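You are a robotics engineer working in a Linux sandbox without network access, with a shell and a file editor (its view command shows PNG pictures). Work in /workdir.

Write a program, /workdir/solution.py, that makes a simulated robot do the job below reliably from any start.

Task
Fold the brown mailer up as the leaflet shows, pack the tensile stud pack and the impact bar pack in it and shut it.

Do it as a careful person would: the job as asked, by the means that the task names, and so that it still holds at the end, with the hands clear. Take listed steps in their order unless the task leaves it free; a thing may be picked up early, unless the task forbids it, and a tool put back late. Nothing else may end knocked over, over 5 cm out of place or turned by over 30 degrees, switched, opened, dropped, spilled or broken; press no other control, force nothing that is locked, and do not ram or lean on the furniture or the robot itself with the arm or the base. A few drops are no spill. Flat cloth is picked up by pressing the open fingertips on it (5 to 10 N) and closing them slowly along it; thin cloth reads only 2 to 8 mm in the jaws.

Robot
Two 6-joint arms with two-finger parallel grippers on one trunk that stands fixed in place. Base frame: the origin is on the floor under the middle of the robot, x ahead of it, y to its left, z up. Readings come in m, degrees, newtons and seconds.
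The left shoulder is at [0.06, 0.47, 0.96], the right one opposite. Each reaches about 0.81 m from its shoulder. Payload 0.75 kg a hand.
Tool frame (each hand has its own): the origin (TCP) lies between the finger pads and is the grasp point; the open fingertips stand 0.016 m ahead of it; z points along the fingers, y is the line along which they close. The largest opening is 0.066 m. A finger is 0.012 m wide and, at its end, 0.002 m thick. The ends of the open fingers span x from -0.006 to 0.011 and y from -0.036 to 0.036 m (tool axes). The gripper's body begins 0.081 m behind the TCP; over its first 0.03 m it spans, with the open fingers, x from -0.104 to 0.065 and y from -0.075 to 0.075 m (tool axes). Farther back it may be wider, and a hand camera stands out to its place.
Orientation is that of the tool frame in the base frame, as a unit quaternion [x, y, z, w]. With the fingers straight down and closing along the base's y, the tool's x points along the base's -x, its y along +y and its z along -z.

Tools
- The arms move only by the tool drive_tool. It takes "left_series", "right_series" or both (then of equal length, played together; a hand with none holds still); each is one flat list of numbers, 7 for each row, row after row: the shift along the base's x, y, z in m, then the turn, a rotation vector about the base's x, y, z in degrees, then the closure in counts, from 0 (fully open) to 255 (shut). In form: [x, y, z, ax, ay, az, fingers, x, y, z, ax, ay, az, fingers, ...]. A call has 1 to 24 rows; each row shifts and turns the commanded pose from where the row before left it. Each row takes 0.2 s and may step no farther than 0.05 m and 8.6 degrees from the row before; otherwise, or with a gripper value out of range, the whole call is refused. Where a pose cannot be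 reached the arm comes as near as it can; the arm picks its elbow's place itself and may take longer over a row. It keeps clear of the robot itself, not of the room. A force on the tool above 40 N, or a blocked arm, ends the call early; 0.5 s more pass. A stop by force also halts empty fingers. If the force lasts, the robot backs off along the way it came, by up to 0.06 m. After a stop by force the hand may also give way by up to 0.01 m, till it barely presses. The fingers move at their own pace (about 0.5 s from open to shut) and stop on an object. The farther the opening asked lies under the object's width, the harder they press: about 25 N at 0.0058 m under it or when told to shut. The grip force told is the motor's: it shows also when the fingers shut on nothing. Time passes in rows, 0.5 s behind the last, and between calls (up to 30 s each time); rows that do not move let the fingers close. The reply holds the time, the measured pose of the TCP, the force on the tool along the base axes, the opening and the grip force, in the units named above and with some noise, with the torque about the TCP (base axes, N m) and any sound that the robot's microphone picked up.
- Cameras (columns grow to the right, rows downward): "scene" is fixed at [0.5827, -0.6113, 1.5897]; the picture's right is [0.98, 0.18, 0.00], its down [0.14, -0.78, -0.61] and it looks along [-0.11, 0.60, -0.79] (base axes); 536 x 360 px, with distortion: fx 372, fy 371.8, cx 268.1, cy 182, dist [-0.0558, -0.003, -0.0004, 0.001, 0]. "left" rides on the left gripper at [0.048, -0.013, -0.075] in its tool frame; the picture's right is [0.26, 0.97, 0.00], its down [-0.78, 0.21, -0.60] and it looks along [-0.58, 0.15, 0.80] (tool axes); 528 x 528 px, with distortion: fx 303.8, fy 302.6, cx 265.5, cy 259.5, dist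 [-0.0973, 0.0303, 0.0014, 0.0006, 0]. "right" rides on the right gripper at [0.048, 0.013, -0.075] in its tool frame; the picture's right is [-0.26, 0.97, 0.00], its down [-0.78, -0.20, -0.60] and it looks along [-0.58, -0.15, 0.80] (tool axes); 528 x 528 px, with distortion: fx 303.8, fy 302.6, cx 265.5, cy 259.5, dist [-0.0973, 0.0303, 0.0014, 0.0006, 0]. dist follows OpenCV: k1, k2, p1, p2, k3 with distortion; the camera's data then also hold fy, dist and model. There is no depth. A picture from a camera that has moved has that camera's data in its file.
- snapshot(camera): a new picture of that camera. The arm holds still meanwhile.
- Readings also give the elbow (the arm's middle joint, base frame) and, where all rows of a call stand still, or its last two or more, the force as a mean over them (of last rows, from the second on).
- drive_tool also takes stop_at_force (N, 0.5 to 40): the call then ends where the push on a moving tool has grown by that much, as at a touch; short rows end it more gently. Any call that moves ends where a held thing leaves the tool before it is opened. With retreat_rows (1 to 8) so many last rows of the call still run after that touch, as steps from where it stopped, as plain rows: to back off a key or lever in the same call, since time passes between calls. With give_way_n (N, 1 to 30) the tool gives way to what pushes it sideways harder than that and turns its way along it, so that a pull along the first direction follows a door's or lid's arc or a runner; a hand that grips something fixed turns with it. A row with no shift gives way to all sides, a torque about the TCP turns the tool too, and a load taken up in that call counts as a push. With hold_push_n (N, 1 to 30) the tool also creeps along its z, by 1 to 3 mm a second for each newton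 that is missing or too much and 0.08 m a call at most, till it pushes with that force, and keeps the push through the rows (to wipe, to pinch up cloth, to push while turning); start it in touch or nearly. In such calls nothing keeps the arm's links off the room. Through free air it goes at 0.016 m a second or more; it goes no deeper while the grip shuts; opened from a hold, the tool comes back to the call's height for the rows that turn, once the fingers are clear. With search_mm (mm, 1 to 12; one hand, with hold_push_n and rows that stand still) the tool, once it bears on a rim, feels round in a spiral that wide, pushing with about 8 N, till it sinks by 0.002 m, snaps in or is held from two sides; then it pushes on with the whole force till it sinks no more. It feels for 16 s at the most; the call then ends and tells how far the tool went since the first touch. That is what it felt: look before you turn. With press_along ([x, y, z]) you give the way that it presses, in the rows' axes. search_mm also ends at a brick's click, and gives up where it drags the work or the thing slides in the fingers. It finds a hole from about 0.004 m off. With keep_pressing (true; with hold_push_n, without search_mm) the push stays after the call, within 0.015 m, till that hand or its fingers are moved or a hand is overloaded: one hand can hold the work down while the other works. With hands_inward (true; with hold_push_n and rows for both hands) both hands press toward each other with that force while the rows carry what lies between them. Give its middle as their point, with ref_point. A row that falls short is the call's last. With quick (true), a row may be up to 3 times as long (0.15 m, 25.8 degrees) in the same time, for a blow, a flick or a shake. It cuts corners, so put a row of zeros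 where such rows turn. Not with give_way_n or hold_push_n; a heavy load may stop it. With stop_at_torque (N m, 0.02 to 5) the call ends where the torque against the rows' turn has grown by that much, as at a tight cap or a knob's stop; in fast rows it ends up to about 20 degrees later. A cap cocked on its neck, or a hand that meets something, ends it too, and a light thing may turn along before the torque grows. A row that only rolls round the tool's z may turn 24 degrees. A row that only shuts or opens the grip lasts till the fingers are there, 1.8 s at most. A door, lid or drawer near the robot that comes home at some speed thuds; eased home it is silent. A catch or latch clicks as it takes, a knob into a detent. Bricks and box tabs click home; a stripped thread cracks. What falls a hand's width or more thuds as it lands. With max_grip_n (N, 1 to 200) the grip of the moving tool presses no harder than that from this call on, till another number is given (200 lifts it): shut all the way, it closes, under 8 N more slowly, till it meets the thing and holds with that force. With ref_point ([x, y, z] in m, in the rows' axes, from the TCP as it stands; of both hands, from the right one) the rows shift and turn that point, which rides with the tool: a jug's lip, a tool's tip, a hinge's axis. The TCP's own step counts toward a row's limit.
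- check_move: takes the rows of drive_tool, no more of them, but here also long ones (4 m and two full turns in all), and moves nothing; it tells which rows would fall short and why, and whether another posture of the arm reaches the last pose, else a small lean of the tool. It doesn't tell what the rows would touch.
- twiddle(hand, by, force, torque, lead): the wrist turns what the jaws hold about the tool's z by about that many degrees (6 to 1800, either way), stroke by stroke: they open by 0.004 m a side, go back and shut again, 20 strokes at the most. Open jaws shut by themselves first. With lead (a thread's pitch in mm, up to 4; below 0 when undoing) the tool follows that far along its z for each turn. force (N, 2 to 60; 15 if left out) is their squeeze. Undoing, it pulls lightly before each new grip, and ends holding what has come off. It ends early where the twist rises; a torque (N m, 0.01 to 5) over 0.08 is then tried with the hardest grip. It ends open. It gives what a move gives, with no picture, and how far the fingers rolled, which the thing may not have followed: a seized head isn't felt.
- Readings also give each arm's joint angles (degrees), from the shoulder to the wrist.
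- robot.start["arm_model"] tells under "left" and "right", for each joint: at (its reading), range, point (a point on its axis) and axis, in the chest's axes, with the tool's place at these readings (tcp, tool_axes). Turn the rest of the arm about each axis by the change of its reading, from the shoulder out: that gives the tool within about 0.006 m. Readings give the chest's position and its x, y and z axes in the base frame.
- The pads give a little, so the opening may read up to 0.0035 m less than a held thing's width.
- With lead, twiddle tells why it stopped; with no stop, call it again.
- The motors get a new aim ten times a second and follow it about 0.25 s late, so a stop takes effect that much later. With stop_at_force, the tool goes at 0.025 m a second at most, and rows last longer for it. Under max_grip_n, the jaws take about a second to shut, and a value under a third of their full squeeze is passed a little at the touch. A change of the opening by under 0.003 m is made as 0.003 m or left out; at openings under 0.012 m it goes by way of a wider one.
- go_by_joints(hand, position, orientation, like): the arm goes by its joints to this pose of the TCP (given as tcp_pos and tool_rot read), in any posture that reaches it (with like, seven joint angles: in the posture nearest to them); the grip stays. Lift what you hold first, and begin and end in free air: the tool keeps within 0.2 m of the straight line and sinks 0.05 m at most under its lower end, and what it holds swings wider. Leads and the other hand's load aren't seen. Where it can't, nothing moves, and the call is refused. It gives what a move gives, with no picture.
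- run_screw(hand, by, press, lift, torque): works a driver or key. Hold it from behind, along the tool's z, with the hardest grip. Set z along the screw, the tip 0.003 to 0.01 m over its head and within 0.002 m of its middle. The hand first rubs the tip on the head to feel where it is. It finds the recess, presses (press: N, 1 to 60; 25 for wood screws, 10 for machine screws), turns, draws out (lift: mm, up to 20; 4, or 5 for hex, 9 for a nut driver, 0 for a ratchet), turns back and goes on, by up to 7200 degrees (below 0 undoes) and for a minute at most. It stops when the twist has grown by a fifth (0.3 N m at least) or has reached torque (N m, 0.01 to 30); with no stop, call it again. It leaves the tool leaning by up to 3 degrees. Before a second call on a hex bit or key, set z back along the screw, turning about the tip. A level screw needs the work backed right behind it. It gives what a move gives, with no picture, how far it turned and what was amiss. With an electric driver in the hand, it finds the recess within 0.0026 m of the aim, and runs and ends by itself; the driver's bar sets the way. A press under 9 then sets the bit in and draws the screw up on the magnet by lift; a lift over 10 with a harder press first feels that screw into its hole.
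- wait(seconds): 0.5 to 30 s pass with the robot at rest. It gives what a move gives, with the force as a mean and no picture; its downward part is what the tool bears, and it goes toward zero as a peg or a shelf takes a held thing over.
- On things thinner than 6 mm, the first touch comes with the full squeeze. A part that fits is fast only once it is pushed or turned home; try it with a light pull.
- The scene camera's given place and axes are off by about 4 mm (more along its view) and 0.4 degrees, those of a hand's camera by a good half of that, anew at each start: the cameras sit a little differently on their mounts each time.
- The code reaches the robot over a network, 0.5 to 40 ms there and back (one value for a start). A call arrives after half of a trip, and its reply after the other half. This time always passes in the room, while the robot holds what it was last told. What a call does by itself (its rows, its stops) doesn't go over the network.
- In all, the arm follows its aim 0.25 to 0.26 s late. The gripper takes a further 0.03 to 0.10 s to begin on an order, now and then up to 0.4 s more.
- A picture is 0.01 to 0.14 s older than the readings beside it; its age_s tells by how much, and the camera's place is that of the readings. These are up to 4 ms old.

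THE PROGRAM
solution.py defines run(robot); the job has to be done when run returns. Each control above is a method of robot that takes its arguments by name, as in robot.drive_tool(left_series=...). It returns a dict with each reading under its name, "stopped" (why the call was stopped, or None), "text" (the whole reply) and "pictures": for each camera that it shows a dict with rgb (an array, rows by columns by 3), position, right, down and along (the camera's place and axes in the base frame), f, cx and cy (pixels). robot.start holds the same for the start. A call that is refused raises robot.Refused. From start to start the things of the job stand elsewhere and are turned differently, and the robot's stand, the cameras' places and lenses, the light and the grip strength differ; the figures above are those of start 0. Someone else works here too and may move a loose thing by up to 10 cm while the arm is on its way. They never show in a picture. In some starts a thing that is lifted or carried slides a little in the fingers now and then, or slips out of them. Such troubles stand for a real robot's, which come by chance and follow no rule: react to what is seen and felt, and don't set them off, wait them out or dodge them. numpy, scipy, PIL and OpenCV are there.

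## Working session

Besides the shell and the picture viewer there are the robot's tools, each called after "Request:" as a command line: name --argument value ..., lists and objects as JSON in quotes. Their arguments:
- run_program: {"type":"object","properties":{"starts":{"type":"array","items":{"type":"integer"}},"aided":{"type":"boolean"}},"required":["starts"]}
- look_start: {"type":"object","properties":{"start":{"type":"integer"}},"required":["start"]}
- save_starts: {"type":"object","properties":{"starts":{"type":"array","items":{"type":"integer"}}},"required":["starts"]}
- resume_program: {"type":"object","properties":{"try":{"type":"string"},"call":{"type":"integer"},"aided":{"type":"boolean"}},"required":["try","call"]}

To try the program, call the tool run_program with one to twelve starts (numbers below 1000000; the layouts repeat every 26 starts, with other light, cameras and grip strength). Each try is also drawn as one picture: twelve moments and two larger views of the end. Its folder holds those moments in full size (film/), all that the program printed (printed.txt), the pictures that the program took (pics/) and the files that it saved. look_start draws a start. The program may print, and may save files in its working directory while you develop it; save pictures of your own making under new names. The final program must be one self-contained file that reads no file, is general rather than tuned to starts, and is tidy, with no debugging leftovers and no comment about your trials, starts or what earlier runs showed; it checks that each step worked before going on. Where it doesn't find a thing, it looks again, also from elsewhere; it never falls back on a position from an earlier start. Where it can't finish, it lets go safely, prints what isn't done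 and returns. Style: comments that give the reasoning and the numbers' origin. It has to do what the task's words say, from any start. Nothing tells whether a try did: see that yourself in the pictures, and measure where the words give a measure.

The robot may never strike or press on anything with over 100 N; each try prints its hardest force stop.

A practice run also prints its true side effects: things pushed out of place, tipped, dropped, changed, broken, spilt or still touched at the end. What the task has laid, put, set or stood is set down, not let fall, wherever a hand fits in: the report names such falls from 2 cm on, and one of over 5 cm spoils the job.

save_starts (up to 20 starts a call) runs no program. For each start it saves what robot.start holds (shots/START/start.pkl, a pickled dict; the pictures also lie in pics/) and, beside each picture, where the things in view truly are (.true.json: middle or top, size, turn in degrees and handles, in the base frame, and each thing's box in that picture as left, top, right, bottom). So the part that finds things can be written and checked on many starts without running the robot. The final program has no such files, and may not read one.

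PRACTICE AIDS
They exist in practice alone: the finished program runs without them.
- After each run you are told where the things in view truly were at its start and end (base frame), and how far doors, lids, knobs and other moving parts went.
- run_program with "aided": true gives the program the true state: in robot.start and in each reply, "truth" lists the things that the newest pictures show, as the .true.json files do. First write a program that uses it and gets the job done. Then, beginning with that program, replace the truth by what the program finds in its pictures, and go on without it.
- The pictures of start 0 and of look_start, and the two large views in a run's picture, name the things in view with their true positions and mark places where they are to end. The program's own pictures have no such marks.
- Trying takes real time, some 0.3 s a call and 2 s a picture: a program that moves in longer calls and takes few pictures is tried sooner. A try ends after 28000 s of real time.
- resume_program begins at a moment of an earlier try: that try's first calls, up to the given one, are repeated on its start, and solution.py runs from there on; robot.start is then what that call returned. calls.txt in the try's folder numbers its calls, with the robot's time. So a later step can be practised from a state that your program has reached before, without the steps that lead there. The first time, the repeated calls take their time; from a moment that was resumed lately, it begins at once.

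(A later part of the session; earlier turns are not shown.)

```bash
cd /workdir; cat dev/job.py
```

```text
def rest_height(b,p):
    """the height of the middle of a pack that lies flat at p"""
    inside=lambda T,*half:(abs(ap(inv(T),p)[:2])<half).all()
    return b.B0[2,3]+(15.1 if inside(b.board,75,100) else 9.9 if inside(b.B0,92,60) else 7.1 if inside(b.mat,200,200) else 5.1)
def pack_view(b,P):
    a=b.R; T,q,c=view_poses(b,'right',P.T[:3,3],(200,250,300),90); eyes=(T@a.HE)[:,:3,3]; D=eyes-P.T[:3,3]; cams=c+np.linalg.norm(D,axis=1)/40+(np.linalg.norm(D[:,:2],axis=1)/D[:,2])**2*3+abs(q-a.qd).max(1)/50
    travel(b,'right',T[cams.argmin()],66); b.take(b.r.wait(seconds=.5)); return b.snap('right')
def see_pack(b,P,known=True):
    for k in range(not known,3):
        L=P.label()
        if k:
            X=near(b.board,150,4,87,6) if k==1 else grid((230,800,5),(-420,300,5),(0,180,8)); L.T[2,3]=b.B0[2,3]+12; search(L,b.snap('scene'),X,3,24); P.T=L.T
        cam=pack_view(b,P); L=P.label(); search(L,cam,near(L.T,36 if k else 15,3,15,3),2.5,32); L.T[2,3]=rest_height(b,L.T[:3,3]); search(L,cam,near(L.T,12,1.5,6,2),2.5,32); share=refine(L,[cam],(5,5,.5,.3,.3,4),(5,3,2,2))
        if b.truth:
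            t=b.truth[P.name]; T=pose(rot(EZ*t['yaw']),np.array(t['centre'])*1000); dump((cam,P.name,T),f'pack_{b.n}.pkl'); log('  see',P.name[:3],k,'%.2f'%share,T[:3,3].round(),t['yaw'],t['tilt'],'err',(L.T-T)[:3,3].round(1),round(wrap(yaw_of(L.T)-t['yaw'],180),1),'in box',ap(inv(b.B()),T[:3,3]).round(),round(wrap(t['yaw']-yaw_of(b.B()),180)))
            if USE_TRUTH and (share<.6 or np.linalg.norm((L.T-T)[:3,3])>4): P.T=T; return
        if share>.6: P.T=pose(rot(EZ*yaw_of(L.T)),L.T[:3,3]); return
    raise Stop()
def drag(b,W):
    R=Hand(b,'right'); R.arrive(W[:2]); R.say('above'); R.follow(W[2:3],v=20); R.go((W[2].T,-EZ*5,None),hold=1,free=False); R.say('on'); R.go((W[3].T,-EZ*5,None),v=40,free=False); R.say('dragged'); R.go((W[3].T,O,None),W[4].T)
def held(b,P,rel):
    cam=b.snap('right'); L=P.label(b.R.T@rel); share=refine(L,[cam],(4,4,3,5,5,5),(25,16,10,6,3,2)); D=inv(rel)@inv(b.R.T)@L.T; log('  held %.2f'%share,L.count,round(b.R.w),D[:3,3].round(1),rv(D[:3,:3]).round(1)); dump((cam,P.name,b.R.T@rel),f'held_{b.n}.pkl')
def carry(b,P,W,G):
    R=Hand(b,'right'); R.arrive(W[:2]); held(b,P,inv(b.R.T)@P.T); R.follow(W[2:3],80,free=True); b.settle('right'); pinch(b,'right',10); R.say('grip'); need(abs(R.a.w-P.size[1])<5); rel=inv(b.R.T)@P.T
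    R.go(W[3].T,v=60); held(b,P,rel); R.go(*[w.T for w in W[4:11]],v=120); b.settle('right'); R.say('over'); held(b,P,rel); P.T=b.R.T@rel; need(abs(R.a.w-P.size[1])<5)
    R.go(W[11].T,v=20,hold=1,free=False); R.say('down'); release(b,'right',P.size[1]+7); R.go(W[12].T,v=40); P.T=G
def push_back(b):
    R=Hand(b,'right'); b.grip('right',255,3); U=ANY[ANY[:,2,2]<-.8]
    S=[At(R.aim,[R.R],pt=R.a.pt)]+[At(p,U,n=EY,cost=(U[:,0,1]*3)**2) for p in((0,-26,36),(0,-31,9),(0,15,9),(0,5,40),(0,0,90))]
    W=R.plan(S,'push',turn=25); R.follow(W[1:3],free=True); R.follow(W[3:4],v=25); R.follow(W[4:],free=True)
def in_box(b,P): p=ap(inv(b.B0),P.cloud); return (abs(p[:,:2])<(93,63)).all() and p[:,2].max()<42
def put_in(b,P,G,o):
    R=Hand(b,'right'); travel(b,'left',PARK['left'])
    for k in range(6):
        see_pack(b,P,P.seen); P.seen=True
        if in_box(b,P): return
        if not in_box(b,o): see_pack(b,o,o.seen); o.seen=True
        kind,Q,W,T=choose_move(b,P,b.B0@G,[o]); log('move',kind,Q.name,round(b.last),b.low); need(b.last<150)
        if kind=='drag': drag(b,W); Q.T=T; continue
        carry(b,Q,W,T)
        if kind=='in' and P is b.packs[0]: push_back(b); P.T=b.B0@pose(p=[0,37,10])
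        else: R.go(R.T(R.aim+EZ*70))
def wings(b):
    L,R=Hand(b,'left'),Hand(b,'right'); L.names=R.names=('wingL','wingR','lid','back','tuck')
    def let_go(s,sx): release(b,s.h); p=s.aim-s.R[:,2]*30; s.go(s.T(p),s.T(p+(sx*35,0,10)),s.T(p+(sx*45,0,70)),v=60)
    WL=L.plan(wing_way(b,'L',b.ang['lid']),'wing',avoid=(),same=True); WR=R.plan(wing_way(b,'R',-2),'wing',avoid=(),same=True)
    L.arrive(WL[:2]); glance(b,'right'); L.follow(WL[2:3],80,free=True); b.settle('left'); pinch(b,'left'); L.say('pinched'); L.follow(WL[3:6],v=40); b.ang['lid']=-2; L.say('up',True)
    R.arrive(WR[:3]); pinch(b,'right'); R.say('pinched')
    b.go(left=[w.T for w in WL[6:16]],right=[w.T for w in WR[6:16]],v=40,w=25,free=False); b.ang.update(lid=46,wingL=90,wingR=90); L.dwell(10); let_go(L,-1); L.say('L free',True)
    W=L.plan(lid_way(b,-10,75,(47,54,61,68)),'lid'); L.arrive(W[:2]); L.follow(W[2:3],v=25,hold=2); let_go(R,1); R.say('R free',True)
    L.follow(W[3:],v=40,hold=2); L.dwell(25); L.say('held',True); b.ang['lid']=52; L.follow(W[-2:0:-1],loaded=False,v=50); L.leave(); look(b,lid=(-10,75),tuck=(-14,14),wingL=(0,96,4),wingR=(0,96,4))
def tuck(b):
    L,R=Hand(b,'left'),Hand(b,'right'); L.names=R.names=('wingL','wingR','lid','back','tuck'); t0=b.ang['tuck']; T=[]
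    if t0<35: T=R.plan(tuck_way(b,'R'),'tuck',avoid=(),same=True); b.ang['tuck']=50
    C=R.plan(corner_way(b,1),'corner',avoid=(),same=True); b.ang['tuck']=t0
    S=L.plan(backstop_way(b),'stop',avoid=volume(b,'right',T+C),same=True); L.arrive(S[:2]); glance(b,'right'); L.follow(S[2:],v=20,hold=1); L.say('stop'); b.holder=('left',0)
    if T:
        R.arrive(T[:3]); pinch(b,'right'); R.say('pinched'); R.follow(T[4:10],w=30); R.say('bent',True)
        R.dwell(10); R.follow(T[10:12]); release(b,'right'); b.ang['tuck']=50; R.follow(T[13:],v=60,free=True); R.look(lid=(36,70),tuck=(0,80)); b.mark('creased')
    C=R.plan(corner_way(b,1),'corner',same=True); R.arrive(C[:2])
    for w in C[2:]: R.follow([w],v=30); R.say(f'corner {w.ang}',True)
    b.ang.update(lid=73,tuck=100); R.leave(); L.leave(); look(b,lid=(40,94),tuck=(20,116,3))
def press_home(b):
    L=Hand(b,'left'); L.names=('wingL','wingR','lid','back','tuck','front')
    W=L.plan(lid_way(b,0,95,(b.ang['lid'],82,91),4),'lid'); L.arrive(W[:2]); L.follow(W[2:],v=25,hold=2)
    L.to(L.p,f=-EZ*8,hold=3); L.dwell(25); b.ang.update(lid=91,tuck=89); L.leave(); look(b,lid=(60,96,1))
STAGES=['loosen','back','front','sides','close']
def position(b,stage):
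    for _ in range(4):
        W=choose_pose(b,STAGES[STAGES.index(stage):])
        if not W: break
        log('position',stage,[(*map(round,T[:2,3]),round(yaw_of(T))) for T in W]); (move_box if b.ang['back']>60 else shift)(b,W[0])
def withdraw(b):
    b.holder=None
    for h in HANDS:
        s=Hand(b,h); s.a.qd=s.a.q.copy(); s.a.f=O; b.drive({h:[s.a.send()]})
        if s.a.pinching: release(b,h,min(66,s.a.w+12))
        try: s.leave()
        except (Stop,RuntimeError): log('withdraw',*where())
    look(b,**{n:(b.ang[n]-40,b.ang[n]+40,3) for n in b.busy})
def step(b,name,stage,busy,done,op,tries=4):
    for k in range(tries):
        if done(): break
        b.mark(name); log('=====',name,k)
        try: b.busy=(); position(b,stage); b.busy=busy; op()
        except (Stop,RuntimeError): log('FAILED',*where()); withdraw(b)
    log('DONE' if done() else 'GAVE UP',name,{k:round(v) for k,v in b.true.items() if abs(v)>1.5}); need(done())
def job(b,last=''):
    A=lambda n:b.ang[n]; eared=lambda:max(A(e+k) for e in('fear','bear') for k in'LR')>40; T,I=b.packs
    steps=[('loosen','loosen',('front',),lambda:A('front')>7,lambda:loosen_front(b)),('back','back',('back','lid'),lambda:A('back')>70 or eared(),lambda:raise_back(b)),('front','front',('front',),lambda:A('front')>72 or eared(),lambda:raise_front(b))]
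    steps+=[('ears'+k,'sides',('fear'+k,'bear'+k),lambda k=k:min(A('fear'+k),A('bear'+k))>=75,lambda k=k:fold_ears(b,k)) for k in'RL']+[('side'+k,'sides',Side(k).names,lambda k=k:k in b.latched,lambda k=k:roll_side(b,k)) for k in'RL']
    steps+=[('tensile','close',(),lambda:in_box(b,T),lambda:put_in(b,T,pose(p=[0,-5,10]),I)),('impact','close',(),lambda:in_box(b,I),lambda:put_in(b,I,pose(rot(EZ*90),[30,-19,10]),T))]
    steps+=[('wings','close',('lid','wingL','wingR'),lambda:A('lid')>42 and min(A('wingL'),A('wingR'))>60,lambda:(look(b),wings(b))),('tuck','close',('lid','tuck'),lambda:A('tuck')>80,lambda:tuck(b)),('press','close',('lid',),lambda:A('lid')+A('back')>177,lambda:press_home(b))]
    for s in steps:
        step(b,*s)
        if s[0]==last: break
    b.mark('end')
def begin(robot):
    b=Bot(robot); survey(b); b.packs=[Pack(n,b.board) for n in KINDS]; look(b); return b
```

```bash
cd /workdir; cat dev/geo.py dev/bot.py
```

```text
import numpy as np, cv2, pickle, json, copy, time
from scipy.spatial.transform import Rotation as Rot
from scipy import ndimage
from scipy.optimize import least_squares
np.set_printoptions(precision=2, suppress=True, linewidth=200)
EX,EY,EZ=np.eye(3)
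def unit(v):
    v=np.asarray(v,float); return v/np.linalg.norm(v)
def rv(R): return np.degrees(Rot.from_matrix(R).as_rotvec())
def rot(v): return Rot.from_rotvec(np.radians(v)).as_matrix()
def pose(R=np.eye(3),p=(0,0,0)):
    T=np.eye(4); T[:3,:3]=R; T[:3,3]=p; return T
def inv(T): return pose(T[:3,:3].T,-T[:3,:3].T@T[:3,3])
def ap(T,P): return np.asarray(P,float)@T[:3,:3].T+T[:3,3]
def about(p,v):
    R=rot(v); p=np.asarray(p,float); return pose(R,p-R@p)
def frame(z,y):
    z=unit(z); y=np.asarray(y,float); y=unit(y-z*(y@z)); return np.column_stack([np.cross(y,z),y,z])
DOWN=frame([0,0,-1],[0,1,0])

THICK=2.8
def mirror(half): return half+[(-x,y) for x,y in half[::-1]]
def build_panels():
    P={}
    def add(n,parent,hp,d,poly): P[n]=dict(parent=parent,at=np.array([*hp,0.]),axis=np.cross([*d,0.],EZ),out=np.array([*d,0.]),poly=np.array(poly,float))
    add('base',None,(0,0),(1,0),mirror([(98.3,-61.5),(98.3,61.5)]))
    add('front','base',(0,-61.5),(0,-1),mirror([(95.3,-61.5),(95.3,-120.4),(10.5,-120.4),(9.1,-115.2),(5.3,-111.3)])+[(0,-110)][:0])
    add('back','base',(0,61.5),(0,1),mirror([(95.3,61.5),(95.3,120.6)]))
    add('lid','back',(0,120.6),(0,1),mirror([(87.3,120.6),(87.3,240.1)]))
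    add('tuck','lid',(0,240.1),(0,1),mirror([(82.5,240.1),(82.5,270.6),(80.8,279),(76.1,286.2),(68.9,290.9),(60.5,292.6)]))
    for s,k in((-1,'L'),(1,'R')):
        f=lambda poly,t=1:[(s*x,t*y) for x,y in poly]
        ear=[(94.9,64.3),(149,64.3),(152.5,68),(152.5,102.5),(128,116.5),(94.9,118.7)]
        add('fear'+k,'front',(s*94.9,-90),(s,0),f(ear,-1))
        add('bear'+k,'back',(s*94.9,90),(s,0),f(ear))
        add('outer'+k,'base',(s*98.3,0),(s,0),f([(98.3,-63),(157.4,-63),(157.4,63),(98.3,63)]))
        add('top'+k,'outer'+k,(s*157.4,0),(s,0),f([(157.4,-59.7),(164.1,-59.7),(164.1,59.7),(157.4,59.7)]))
        add('inner'+k,'top'+k,(s*164.1,0),(s,0),f([(164.1,-59.7),(221.7,-56.5),(221.7,56.5),(164.1,59.7)]))
        add('wing'+k,'lid',(s*87,180),(s,0),f([(87,123),(100,125),(110,131.5),(120,142.5),(130,157.5),(137.2,173),(137.2,215.8),(87,233.7)]))
    return P
PANELS=build_panels(); NAMES=list(PANELS); HINGES=NAMES[1:]
SLOTS=[np.array([(s*89.6,t*19.6),(s*93.7,t*19.6),(s*93.7,t*44.8),(s*89.6,t*44.8)]) for s in(-1,1) for t in(-1,1)]
def panel_poses(B,ang):
    T={'base':B}
    for n in HINGES:
        p=PANELS[n]; T[n]=T[p['parent']]@about(p['at'],p['axis']*ang.get(n,0.))
    return T
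class Cam:
    def __init__(s,pic):
        s.rgb=pic['rgb']; s.size=s.rgb.shape[1::-1]; s.free=None; s.arms=(); R=np.column_stack([pic['right'],pic['down'],pic['along']]); U,_,V=np.linalg.svd(R)
        s.T0=pose(U@V,np.array(pic['position'])*1000); s.T=s.T0.copy()
        s.K=np.array([[pic['f'],0,pic['cx']],[0,pic.get('fy',pic['f']),pic['cy']],[0,0,1.]]); s.dist=np.array(pic.get('dist',np.zeros(5)),float)
    def px(s,P):
        Q=ap(inv(s.T),P); z=np.maximum(Q[...,2],1e-3); x=Q[...,0]/z; y=Q[...,1]/z; r=x*x+y*y; k1,k2,p1,p2,k3=s.dist
        r=np.minimum(r,2.5); g=1+k1*r+k2*r*r+k3*r**3
        return np.stack([s.K[0,0]*(x*g+2*p1*x*y+p2*(r+2*x*x))+s.K[0,2],s.K[1,1]*(y*g+p1*(r+2*y*y)+2*p2*x*y)+s.K[1,2]],-1)
def samp(im,uv): return cv2.remap(im,uv[...,0].astype(np.float32),uv[...,1].astype(np.float32),cv2.INTER_LINEAR,borderMode=cv2.BORDER_REPLICATE)
class Chain:
    def __init__(s,m,chest=(0,0,960.)):
        j=[0,1,3,4,5,6]; s.at=np.array(m['at'])[j]; s.lim=np.array(m['range'])[j]
        s.pt=np.array(m['point'])[j]*1000+chest; s.ax=np.array([unit(m['axis'][k]) for k in j])
        U,_,V=np.linalg.svd(np.array(m['tool_axes']).T); s.T0=pose(U@V,np.array(m['tcp'])*1000+chest)
    def moved(s,X):
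        c=copy.copy(s); c.pt=ap(X,s.pt); c.ax=s.ax@X[:3,:3].T; c.T0=X@s.T0; return c
    def fk(s,q,full=False):
        T=np.eye(4); pts=[]; axs=[]
        for p,a,d in zip(s.pt,s.ax,q-s.at):
            pts.append(ap(T,p)); axs.append(T[:3,:3]@a); T=T@about(p,a*d)
        return (T@s.T0,np.array(pts),np.array(axs)) if full else T@s.T0
    def jac(s,q):
        T,p,a=s.fk(q,True); return T,np.vstack([np.cross(a,T[:3,3]-p).T*np.pi/180,a.T])
    def ik(s,T,q):
        q=np.array(q,float)
        for _ in range(60):
            A,J=s.jac(q); e=np.r_[(T-A)[:3,3],rv(T[:3,:3]@A[:3,:3].T)]
            if abs(e).max()<1e-3: break
            d=np.linalg.solve(J.T@J+1e-4*np.eye(6),J.T@e); q+=d/max(1,abs(d).max()/15)
        return q,abs(e).max()
    def grav(s,q):
        T,p,a=s.fk(q,True); u=unit(p[2]-p[1])
        L=[(p[1]+226*u-24*np.cross(a[1],u),.8,1),(p[2]+(p[4]-p[2])*.49,1.11,2),(ap(T,[0,0,-106]),1.12,5)]
        return sum(np.einsum('ij,ij->i',np.cross(c-p,-EZ*9.81e-3*m),a)*(np.arange(6)<=last) for c,m,last in L)
HANDS=('left','right'); JI=[0,1,3,4,5,6]
SHORT={'front wall':'front','back wall':'back','lid':'lid','tuck flap':'tuck'}
for s_,k_ in(('left','L'),('right','R')):
    SHORT.update({s_+' front ear':'fear'+k_,s_+' back ear':'bear'+k_,s_+' outer wall':'outer'+k_,s_+' wall top':'top'+k_,s_+' inner wall':'inner'+k_,s_+' lid wing':'wing'+k_})
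TIP=np.array([4.5,0,16.]); DELTA=np.array([.2,.85,.55,.25,.15,.4])
KP=np.array([1.45,4.6,4.3,.5,1.25,.2])
SH={'left':np.array([60,470,960.]),'right':np.array([60,-470,960.])}
LOGF=open('log.txt','w')
def log(*a): print(*a,file=LOGF,flush=True)
def interp(A,B,u): return pose(rot(rv(B[:3,:3]@A[:3,:3].T)*u)@A[:3,:3],A[:3,3]+u*(B-A)[:3,3])
def at(p,z,y,tip=TIP):
    R=frame(z,y); return pose(R,np.asarray(p,float)-R@tip)
def dirn(az,el):
    a,e=np.radians([az,el]); return np.array([np.cos(a)*np.cos(e),np.sin(a)*np.cos(e),-np.sin(e)])
def cnt(w): return float(np.clip(255*(1-w/66),0,255))
def hor(az): return dirn(az,0)
SAG=np.array([0,.118,.132,.36,.36,0]); F0=np.array([.305,.219,.391,.111,.096,.324]); F1=np.array([0,.4,.11,.3,.26,0])
class Stop(Exception): pass
class Saver(pickle.Pickler):
    def persistent_id(s,o): return o.__name__ if isinstance(o,type) and o.__name__ in('Arm','Chain','Cam','Pack','Mailer','Shape','Label') else None
    def reducer_override(s,o): return (object.__new__,(type(o),),{k:v for k,v in vars(o).items() if k not in('soft','M')}) if type(o).__name__ in('Arm','Chain','Cam','Pack','Mailer','Shape','Label') else NotImplemented
class Loader(pickle.Unpickler):
    def persistent_load(s,n): return globals()[n]
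def dump(o,f):
    with open(f,'wb') as F: Saver(F).dump(o)
def load(f): return Loader(open(f,'rb')).load()
class Arm:
    pt=TIP; pinching=lost=False
    def __init__(s,h,st):
        s.h=h; s.ch=s.told=Chain(st['arm_model'][h]); s.off=np.zeros(6); s.s=np.zeros(6); s.read(st)
        s.cmd=s.Tr.copy(); s.qd=s.q.copy(); s.qc=s.q.copy(); s.g=0; s.lens=Cam(st['pictures'][h]); s.lens.rgb=None; s.HE=inv(s.Tr)@s.lens.T0
        s.x=np.c_[np.zeros(6),np.ones(6)]; s.P=np.tile(np.diag([.2**2,.25**2]),(6,1,1)); s.f=np.zeros(3); s.qh=s.q.copy(); s.run=np.zeros(6); s.way=0.; s.fr=F0
    def read(s,r):
        h=s.h; s.Tr=pose(Rot.from_quat(r[h+'_tool_rot']).as_matrix(),np.array(r[h+'_tcp_pos'])*1000)
        q=np.array(r[h+'_joint angles'])[JI]; A,J=s.told.jac(q); W=np.array([10,10,10,15,15,15.])
        e=np.r_[(s.Tr-A)[:3,3],rv(s.Tr[:3,:3]@A[:3,:3].T)]*W; J=J*W[:,None]
        s.q=q+np.linalg.solve(J.T@J+900*np.eye(6),J.T@e); s.F=np.array(r[h+'_contact_force']); s.w=r[h+'_grip_width']*1000
    @property
    def T(s): return s.ch.fk(s.q+s.off)
    @property
    def width(s): return 66*(1-s.g/255)
    @property
    def goal(s): return s.ch.fk(s.qd+s.off)
    @property
    def force(s):
        T,p,a=s.ch.fk(s.q+s.off,True); J=np.cross(a,ap(T,s.pt)-p)/1000; W=1/(KP*np.array([.15,.5,.4,.3,.25,.3]))
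        return s.f+np.linalg.lstsq(J*W[:,None],KP*(s.qd-s.q)*W,rcond=None)[0]
    def row(s,T):
        q,e=s.ch.ik(T,s.qd+s.off); q=q-s.off
        if e>.5 or (q<s.ch.lim[:,0]+1).any() or (q>s.ch.lim[:,1]-1).any(): raise RuntimeError(f'{s.h} unreachable {T[:3,3]} {q} {e}')
        return s.rowq(q)
    def rowq(s,q):
        d=q-s.qh; mv=abs(d)>[.03,.03,.04,.1,.1,.2]; sg=np.where(mv,np.sign(d),s.s)
        s.run=np.where(sg==s.s,s.run,0)+abs(d)*mv; s.s=sg; s.qh=np.where(mv,q,s.qh); s.way+=abs(q-s.qd)[:5].max(); s.qd=q; return s.send()
    def lead(s):
        T,p,a=s.ch.fk(s.qd+s.off,True); push=np.einsum('ij,j->i',np.cross(a,ap(T,s.pt)-p),s.f)/1000/KP
        sag=-SAG*s.ch.grav(s.qd+s.off); s.fr=s.s*(F0+F1*abs(sag+push*SAG*KP)); return sag+s.x[:,0]+s.fr*s.x[:,1]+push
    def send(s):
        s.qc=s.qd+s.lead(); C=s.told.fk(s.qc); r=[*((C-s.cmd)[:3,3]/1000),*rv(C[:3,:3]@s.cmd[:3,:3].T),s.g]; s.cmd=C; return r
    def learn(s):
        A,G=s.T,s.goal; e=np.linalg.norm(ap(A,TIP)-ap(G,TIP)); er=np.linalg.norm(rv(A[:3,:3]@G[:3,:3].T))
        if e>6 or er>2.5: log('  off aim',s.h,round(e,1),round(er,1))
        if e>14 or s.lost: s.qh=s.q.copy(); s.run*=0; return
        s.P[:,0,0]+=min(s.way,60)*.0005+.0002; s.way=0.
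        for j in np.where(s.run>.3)[0]:
            H=np.array([1,s.fr[j]]); K=s.P[j]@H/(H@s.P[j]@H+[.09,.1,.15,.2,.17,.22][j]**2); s.x[j]+=K*np.clip(s.qd[j]-s.q[j],-.8,.8); s.P[j]-=np.outer(K,H@s.P[j])
        s.qh=s.q.copy(); s.run*=0
class Bot:
    holder=None; things={}; clicks=0; busy=()
    def __init__(s,robot):
        s.r=robot; s.truth={}; s.true={}; s.ang=dict.fromkeys(HINGES,0.); s.n=0; s.scene=np.eye(4); s.latched=set(); s.packs=[]; s.packed=[]
        s.A={h:Arm(h,robot.start) for h in HANDS}; s.L,s.R=s.A['left'],s.A['right']; s.take(robot.start,0)
    def take(s,r,n=1):
        s.n+=n
        if 'left_tcp_pos' in r:
            for a in s.A.values(): a.read(r)
        s.fresh=[]
        for t in r.get('truth',[]):
            s.truth[t['name']]=t; k=SHORT.get(t['name'][13:])
            if k: s.true[k]=t['now']; s.fresh.append(k)
        odd=[l for l in r['text'].split('\n') if not any(k in l for k in('stops so far','time:','_tcp_pos','_tool_rot','_contact_force','_mean force','_ft_torque','_grip_','_joint angles','_elbow','joints allow','chest ','taken'))]
        s.clicks+=sum(l.count('click') for l in r['text'].split('\n') if l.startswith('heard')); s.time=r.get('time',getattr(s,'time',0))
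        if odd and n: log('  ODD',s.n,odd)
        return r
    def mark(s,name):
        dump({k:v for k,v in vars(s).items() if k!='r'},f'state_{s.n}.pkl'); log('MARK',name,'call',s.n,'t',round(s.time))
    @staticmethod
    def restore(robot,run,call):
        b=Bot.__new__(Bot); vars(b).update(load(f'/workdir/runs/{run}/state_{call}.pkl')); b.r=robot; b.take(robot.start,0); return b
    def B(s):
        m=s.truth['brown mailer']; return pose(rot([0,0,m['yaw']]),(m['centre'][0]*1000,m['centre'][1]*1000,741.4))
    def eye(s,h,T,w=66):
        """the hand's camera with the tool at T"""
        a=s.A[h]; o=s.A[OTHER[h]]; cam=copy.copy(a.lens); cam.T=T@a.HE; cam.free=finger_mask(cam,a.HE,w); cam.arms=swept(o,[(o.T,o.w)]); return cam
    def snap(s,c):
        pic=s.take(s.r.snapshot(camera=c))['pictures'][c]
        if c in s.A: a=s.A[c]; cam=s.eye(c,a.T,a.w); cam.q=a.q.copy(); cam.rgb=pic['rgb']
        else: cam=Cam(pic); cam.T=s.scene@cam.T; cam.arms=np.vstack([swept(a,[(a.T,a.w)]) for a in s.A.values()])
        cam.name=c; return cam
    def drive(s,rows,**kw):
        A=np.array(list(rows.values()),float); k=np.maximum(np.linalg.norm(A[...,:3],axis=2)/.049,np.linalg.norm(A[...,3:6],axis=2)/8.5).max(0).astype(int)+1
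        A[...,:6]/=k[:,None]; rows=dict(zip(rows,np.repeat(A,k,1))); n=k.sum()
        for i in range(0,n,24):
            r=s.take(s.r.drive_tool(**{h+'_series':[float(x) for row in rr[i:i+24] for x in row] for h,rr in rows.items()},**kw))
            if 'out of reach' in r['text'] and not r['stopped']:
                for h in rows: a=s.A[h]; a.qd=a.q.copy(); a.qh=a.q.copy(); a.run*=0; a.cmd=a.told.fk(a.q+a.lead()); a.lost=True
                raise Stop()
            if r['stopped']:
                log('STOP',s.n,r['stopped'])
                if 'held thing' in r['stopped']:
                    for h in rows: a=s.A[h]; a.qd=a.q.copy(); a.qh=a.q.copy(); a.run*=0; a.send(); a.lost=True
                    return r
                for a in s.A.values(): a.cmd=a.Tr.copy(); a.qd=a.q.copy(); a.qh=a.q.copy(); a.f=np.zeros(3); a.run*=0; a.lost=True
                raise Stop()
        return r
    def go(s,left=None,right=None,v=150.,w=30.,hold=0,g={},free=True,**kw):
        P={h:[t if isinstance(t,tuple) else (t,None,None) for t in (T if isinstance(T,list) else [T])] for h,T in(('left',left),('right',right)) if T is not None}
        m=max(len(p) for p in P.values()); P={h:p+[p[-1]]*(m-len(p)) for h,p in P.items()}; rows={h:[] for h in P}
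        for h in P: s.A[h].g=g.get(h,s.A[h].g)
        for k in range(m):
            S={h:s.A[h].goal for h in P}
            n=max(1,*[int(np.ceil(max(np.linalg.norm(ap(P[h][k][0],TIP)-ap(S[h],TIP))/v,np.linalg.norm(rv(P[h][k][0][:3,:3]@S[h][:3,:3].T))/w)*5-1e-6)) for h in P])
            for h in P:
                a=s.A[h]; T,f,wd=P[h][k]; f0,g0=a.f,a.g; E=pose(p=a.pt)
                for u in (np.arange(n)+1)/n:
                    if f is not None: a.f=f0+u*(s.B0[:3,:3]@np.array(f,float)-f0)
                    if wd is not None: a.g=g0+u*(cnt(wd)-g0)
                    rows[h].append(a.row(interp(S[h]@E,T@E,u)@inv(E)))
                    if s.holder and s.holder[0] not in P:
                        o=s.A[s.holder[0]]; o.f=-EZ*s.holder[1]-.7*a.f*[1,1,0]; rows.setdefault(o.h,[]).append(o.send())
        for h in rows: rows[h]+=[[0]*6+[s.A[h].g]]*hold
        r=s.drive(rows,**kw)
        if free:
            for h in P: s.A[h].learn()
        return r
    def settle(s,*hands,tol=1.2,n=3):
        for _ in range(n):
            H=[h for h in hands if np.linalg.norm(ap(s.A[h].T,TIP)-ap(s.A[h].goal,TIP))>tol]
            if not H: break
            s.drive({h:[s.A[h].rowq(s.A[h].qd)] for h in H})
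            for h in H: a=s.A[h]; a.run+=.3*(a.run>0); a.learn()
    def sync(s,h):
        a=s.A[h]; T=pose(p=[0,0,15])@a.Tr; s.take(s.r.go_by_joints(hand=h,position=[float(x) for x in T[:3,3]/1000],orientation=[float(x) for x in Rot.from_matrix(T[:3,:3]).as_quat()],like=[float(x) for x in np.insert(a.q,2,0)]))
        a.cmd=T; a.qd=a.q.copy(); a.qh=a.q.copy(); a.lost=False
    def grip(s,h,g,n=3,**kw):
        s.A[h].g=g; return s.drive({h:[[0]*6+[g]]*n},**kw)
    def tip(s,h,tip=None): return ap(inv(s.B0)@s.A[h].T,s.A[h].pt if tip is None else tip)
    def say(s,tag,*names,hands=HANDS):
        m=s.truth.get('brown mailer',dict(centre=s.B0[:3,3]/1000,yaw=0,tilt=0)); d=ap(inv(s.B0),np.array(m['centre'])*1000)
        log(s.n,tag,*[f'{h[0]} tip {s.tip(h).round(1)} err {(s.tip(h)-ap(inv(s.B0)@s.A[h].goal,s.A[h].pt)).round(1)} P {(s.B0[:3,:3].T@s.A[h].force).round(1)}' for h in hands],'raw',*[round(np.linalg.norm(a.F)) for a in s.A.values()],'box',d.round(0),m['yaw'],m['tilt'],*[f"{n}={s.true.get(n)}{'' if n in s.fresh else '?'}" for n in names])
PARK={'left':pose(DOWN,[330,300,1020]),'right':pose(DOWN,[330,-300,1020])}
```

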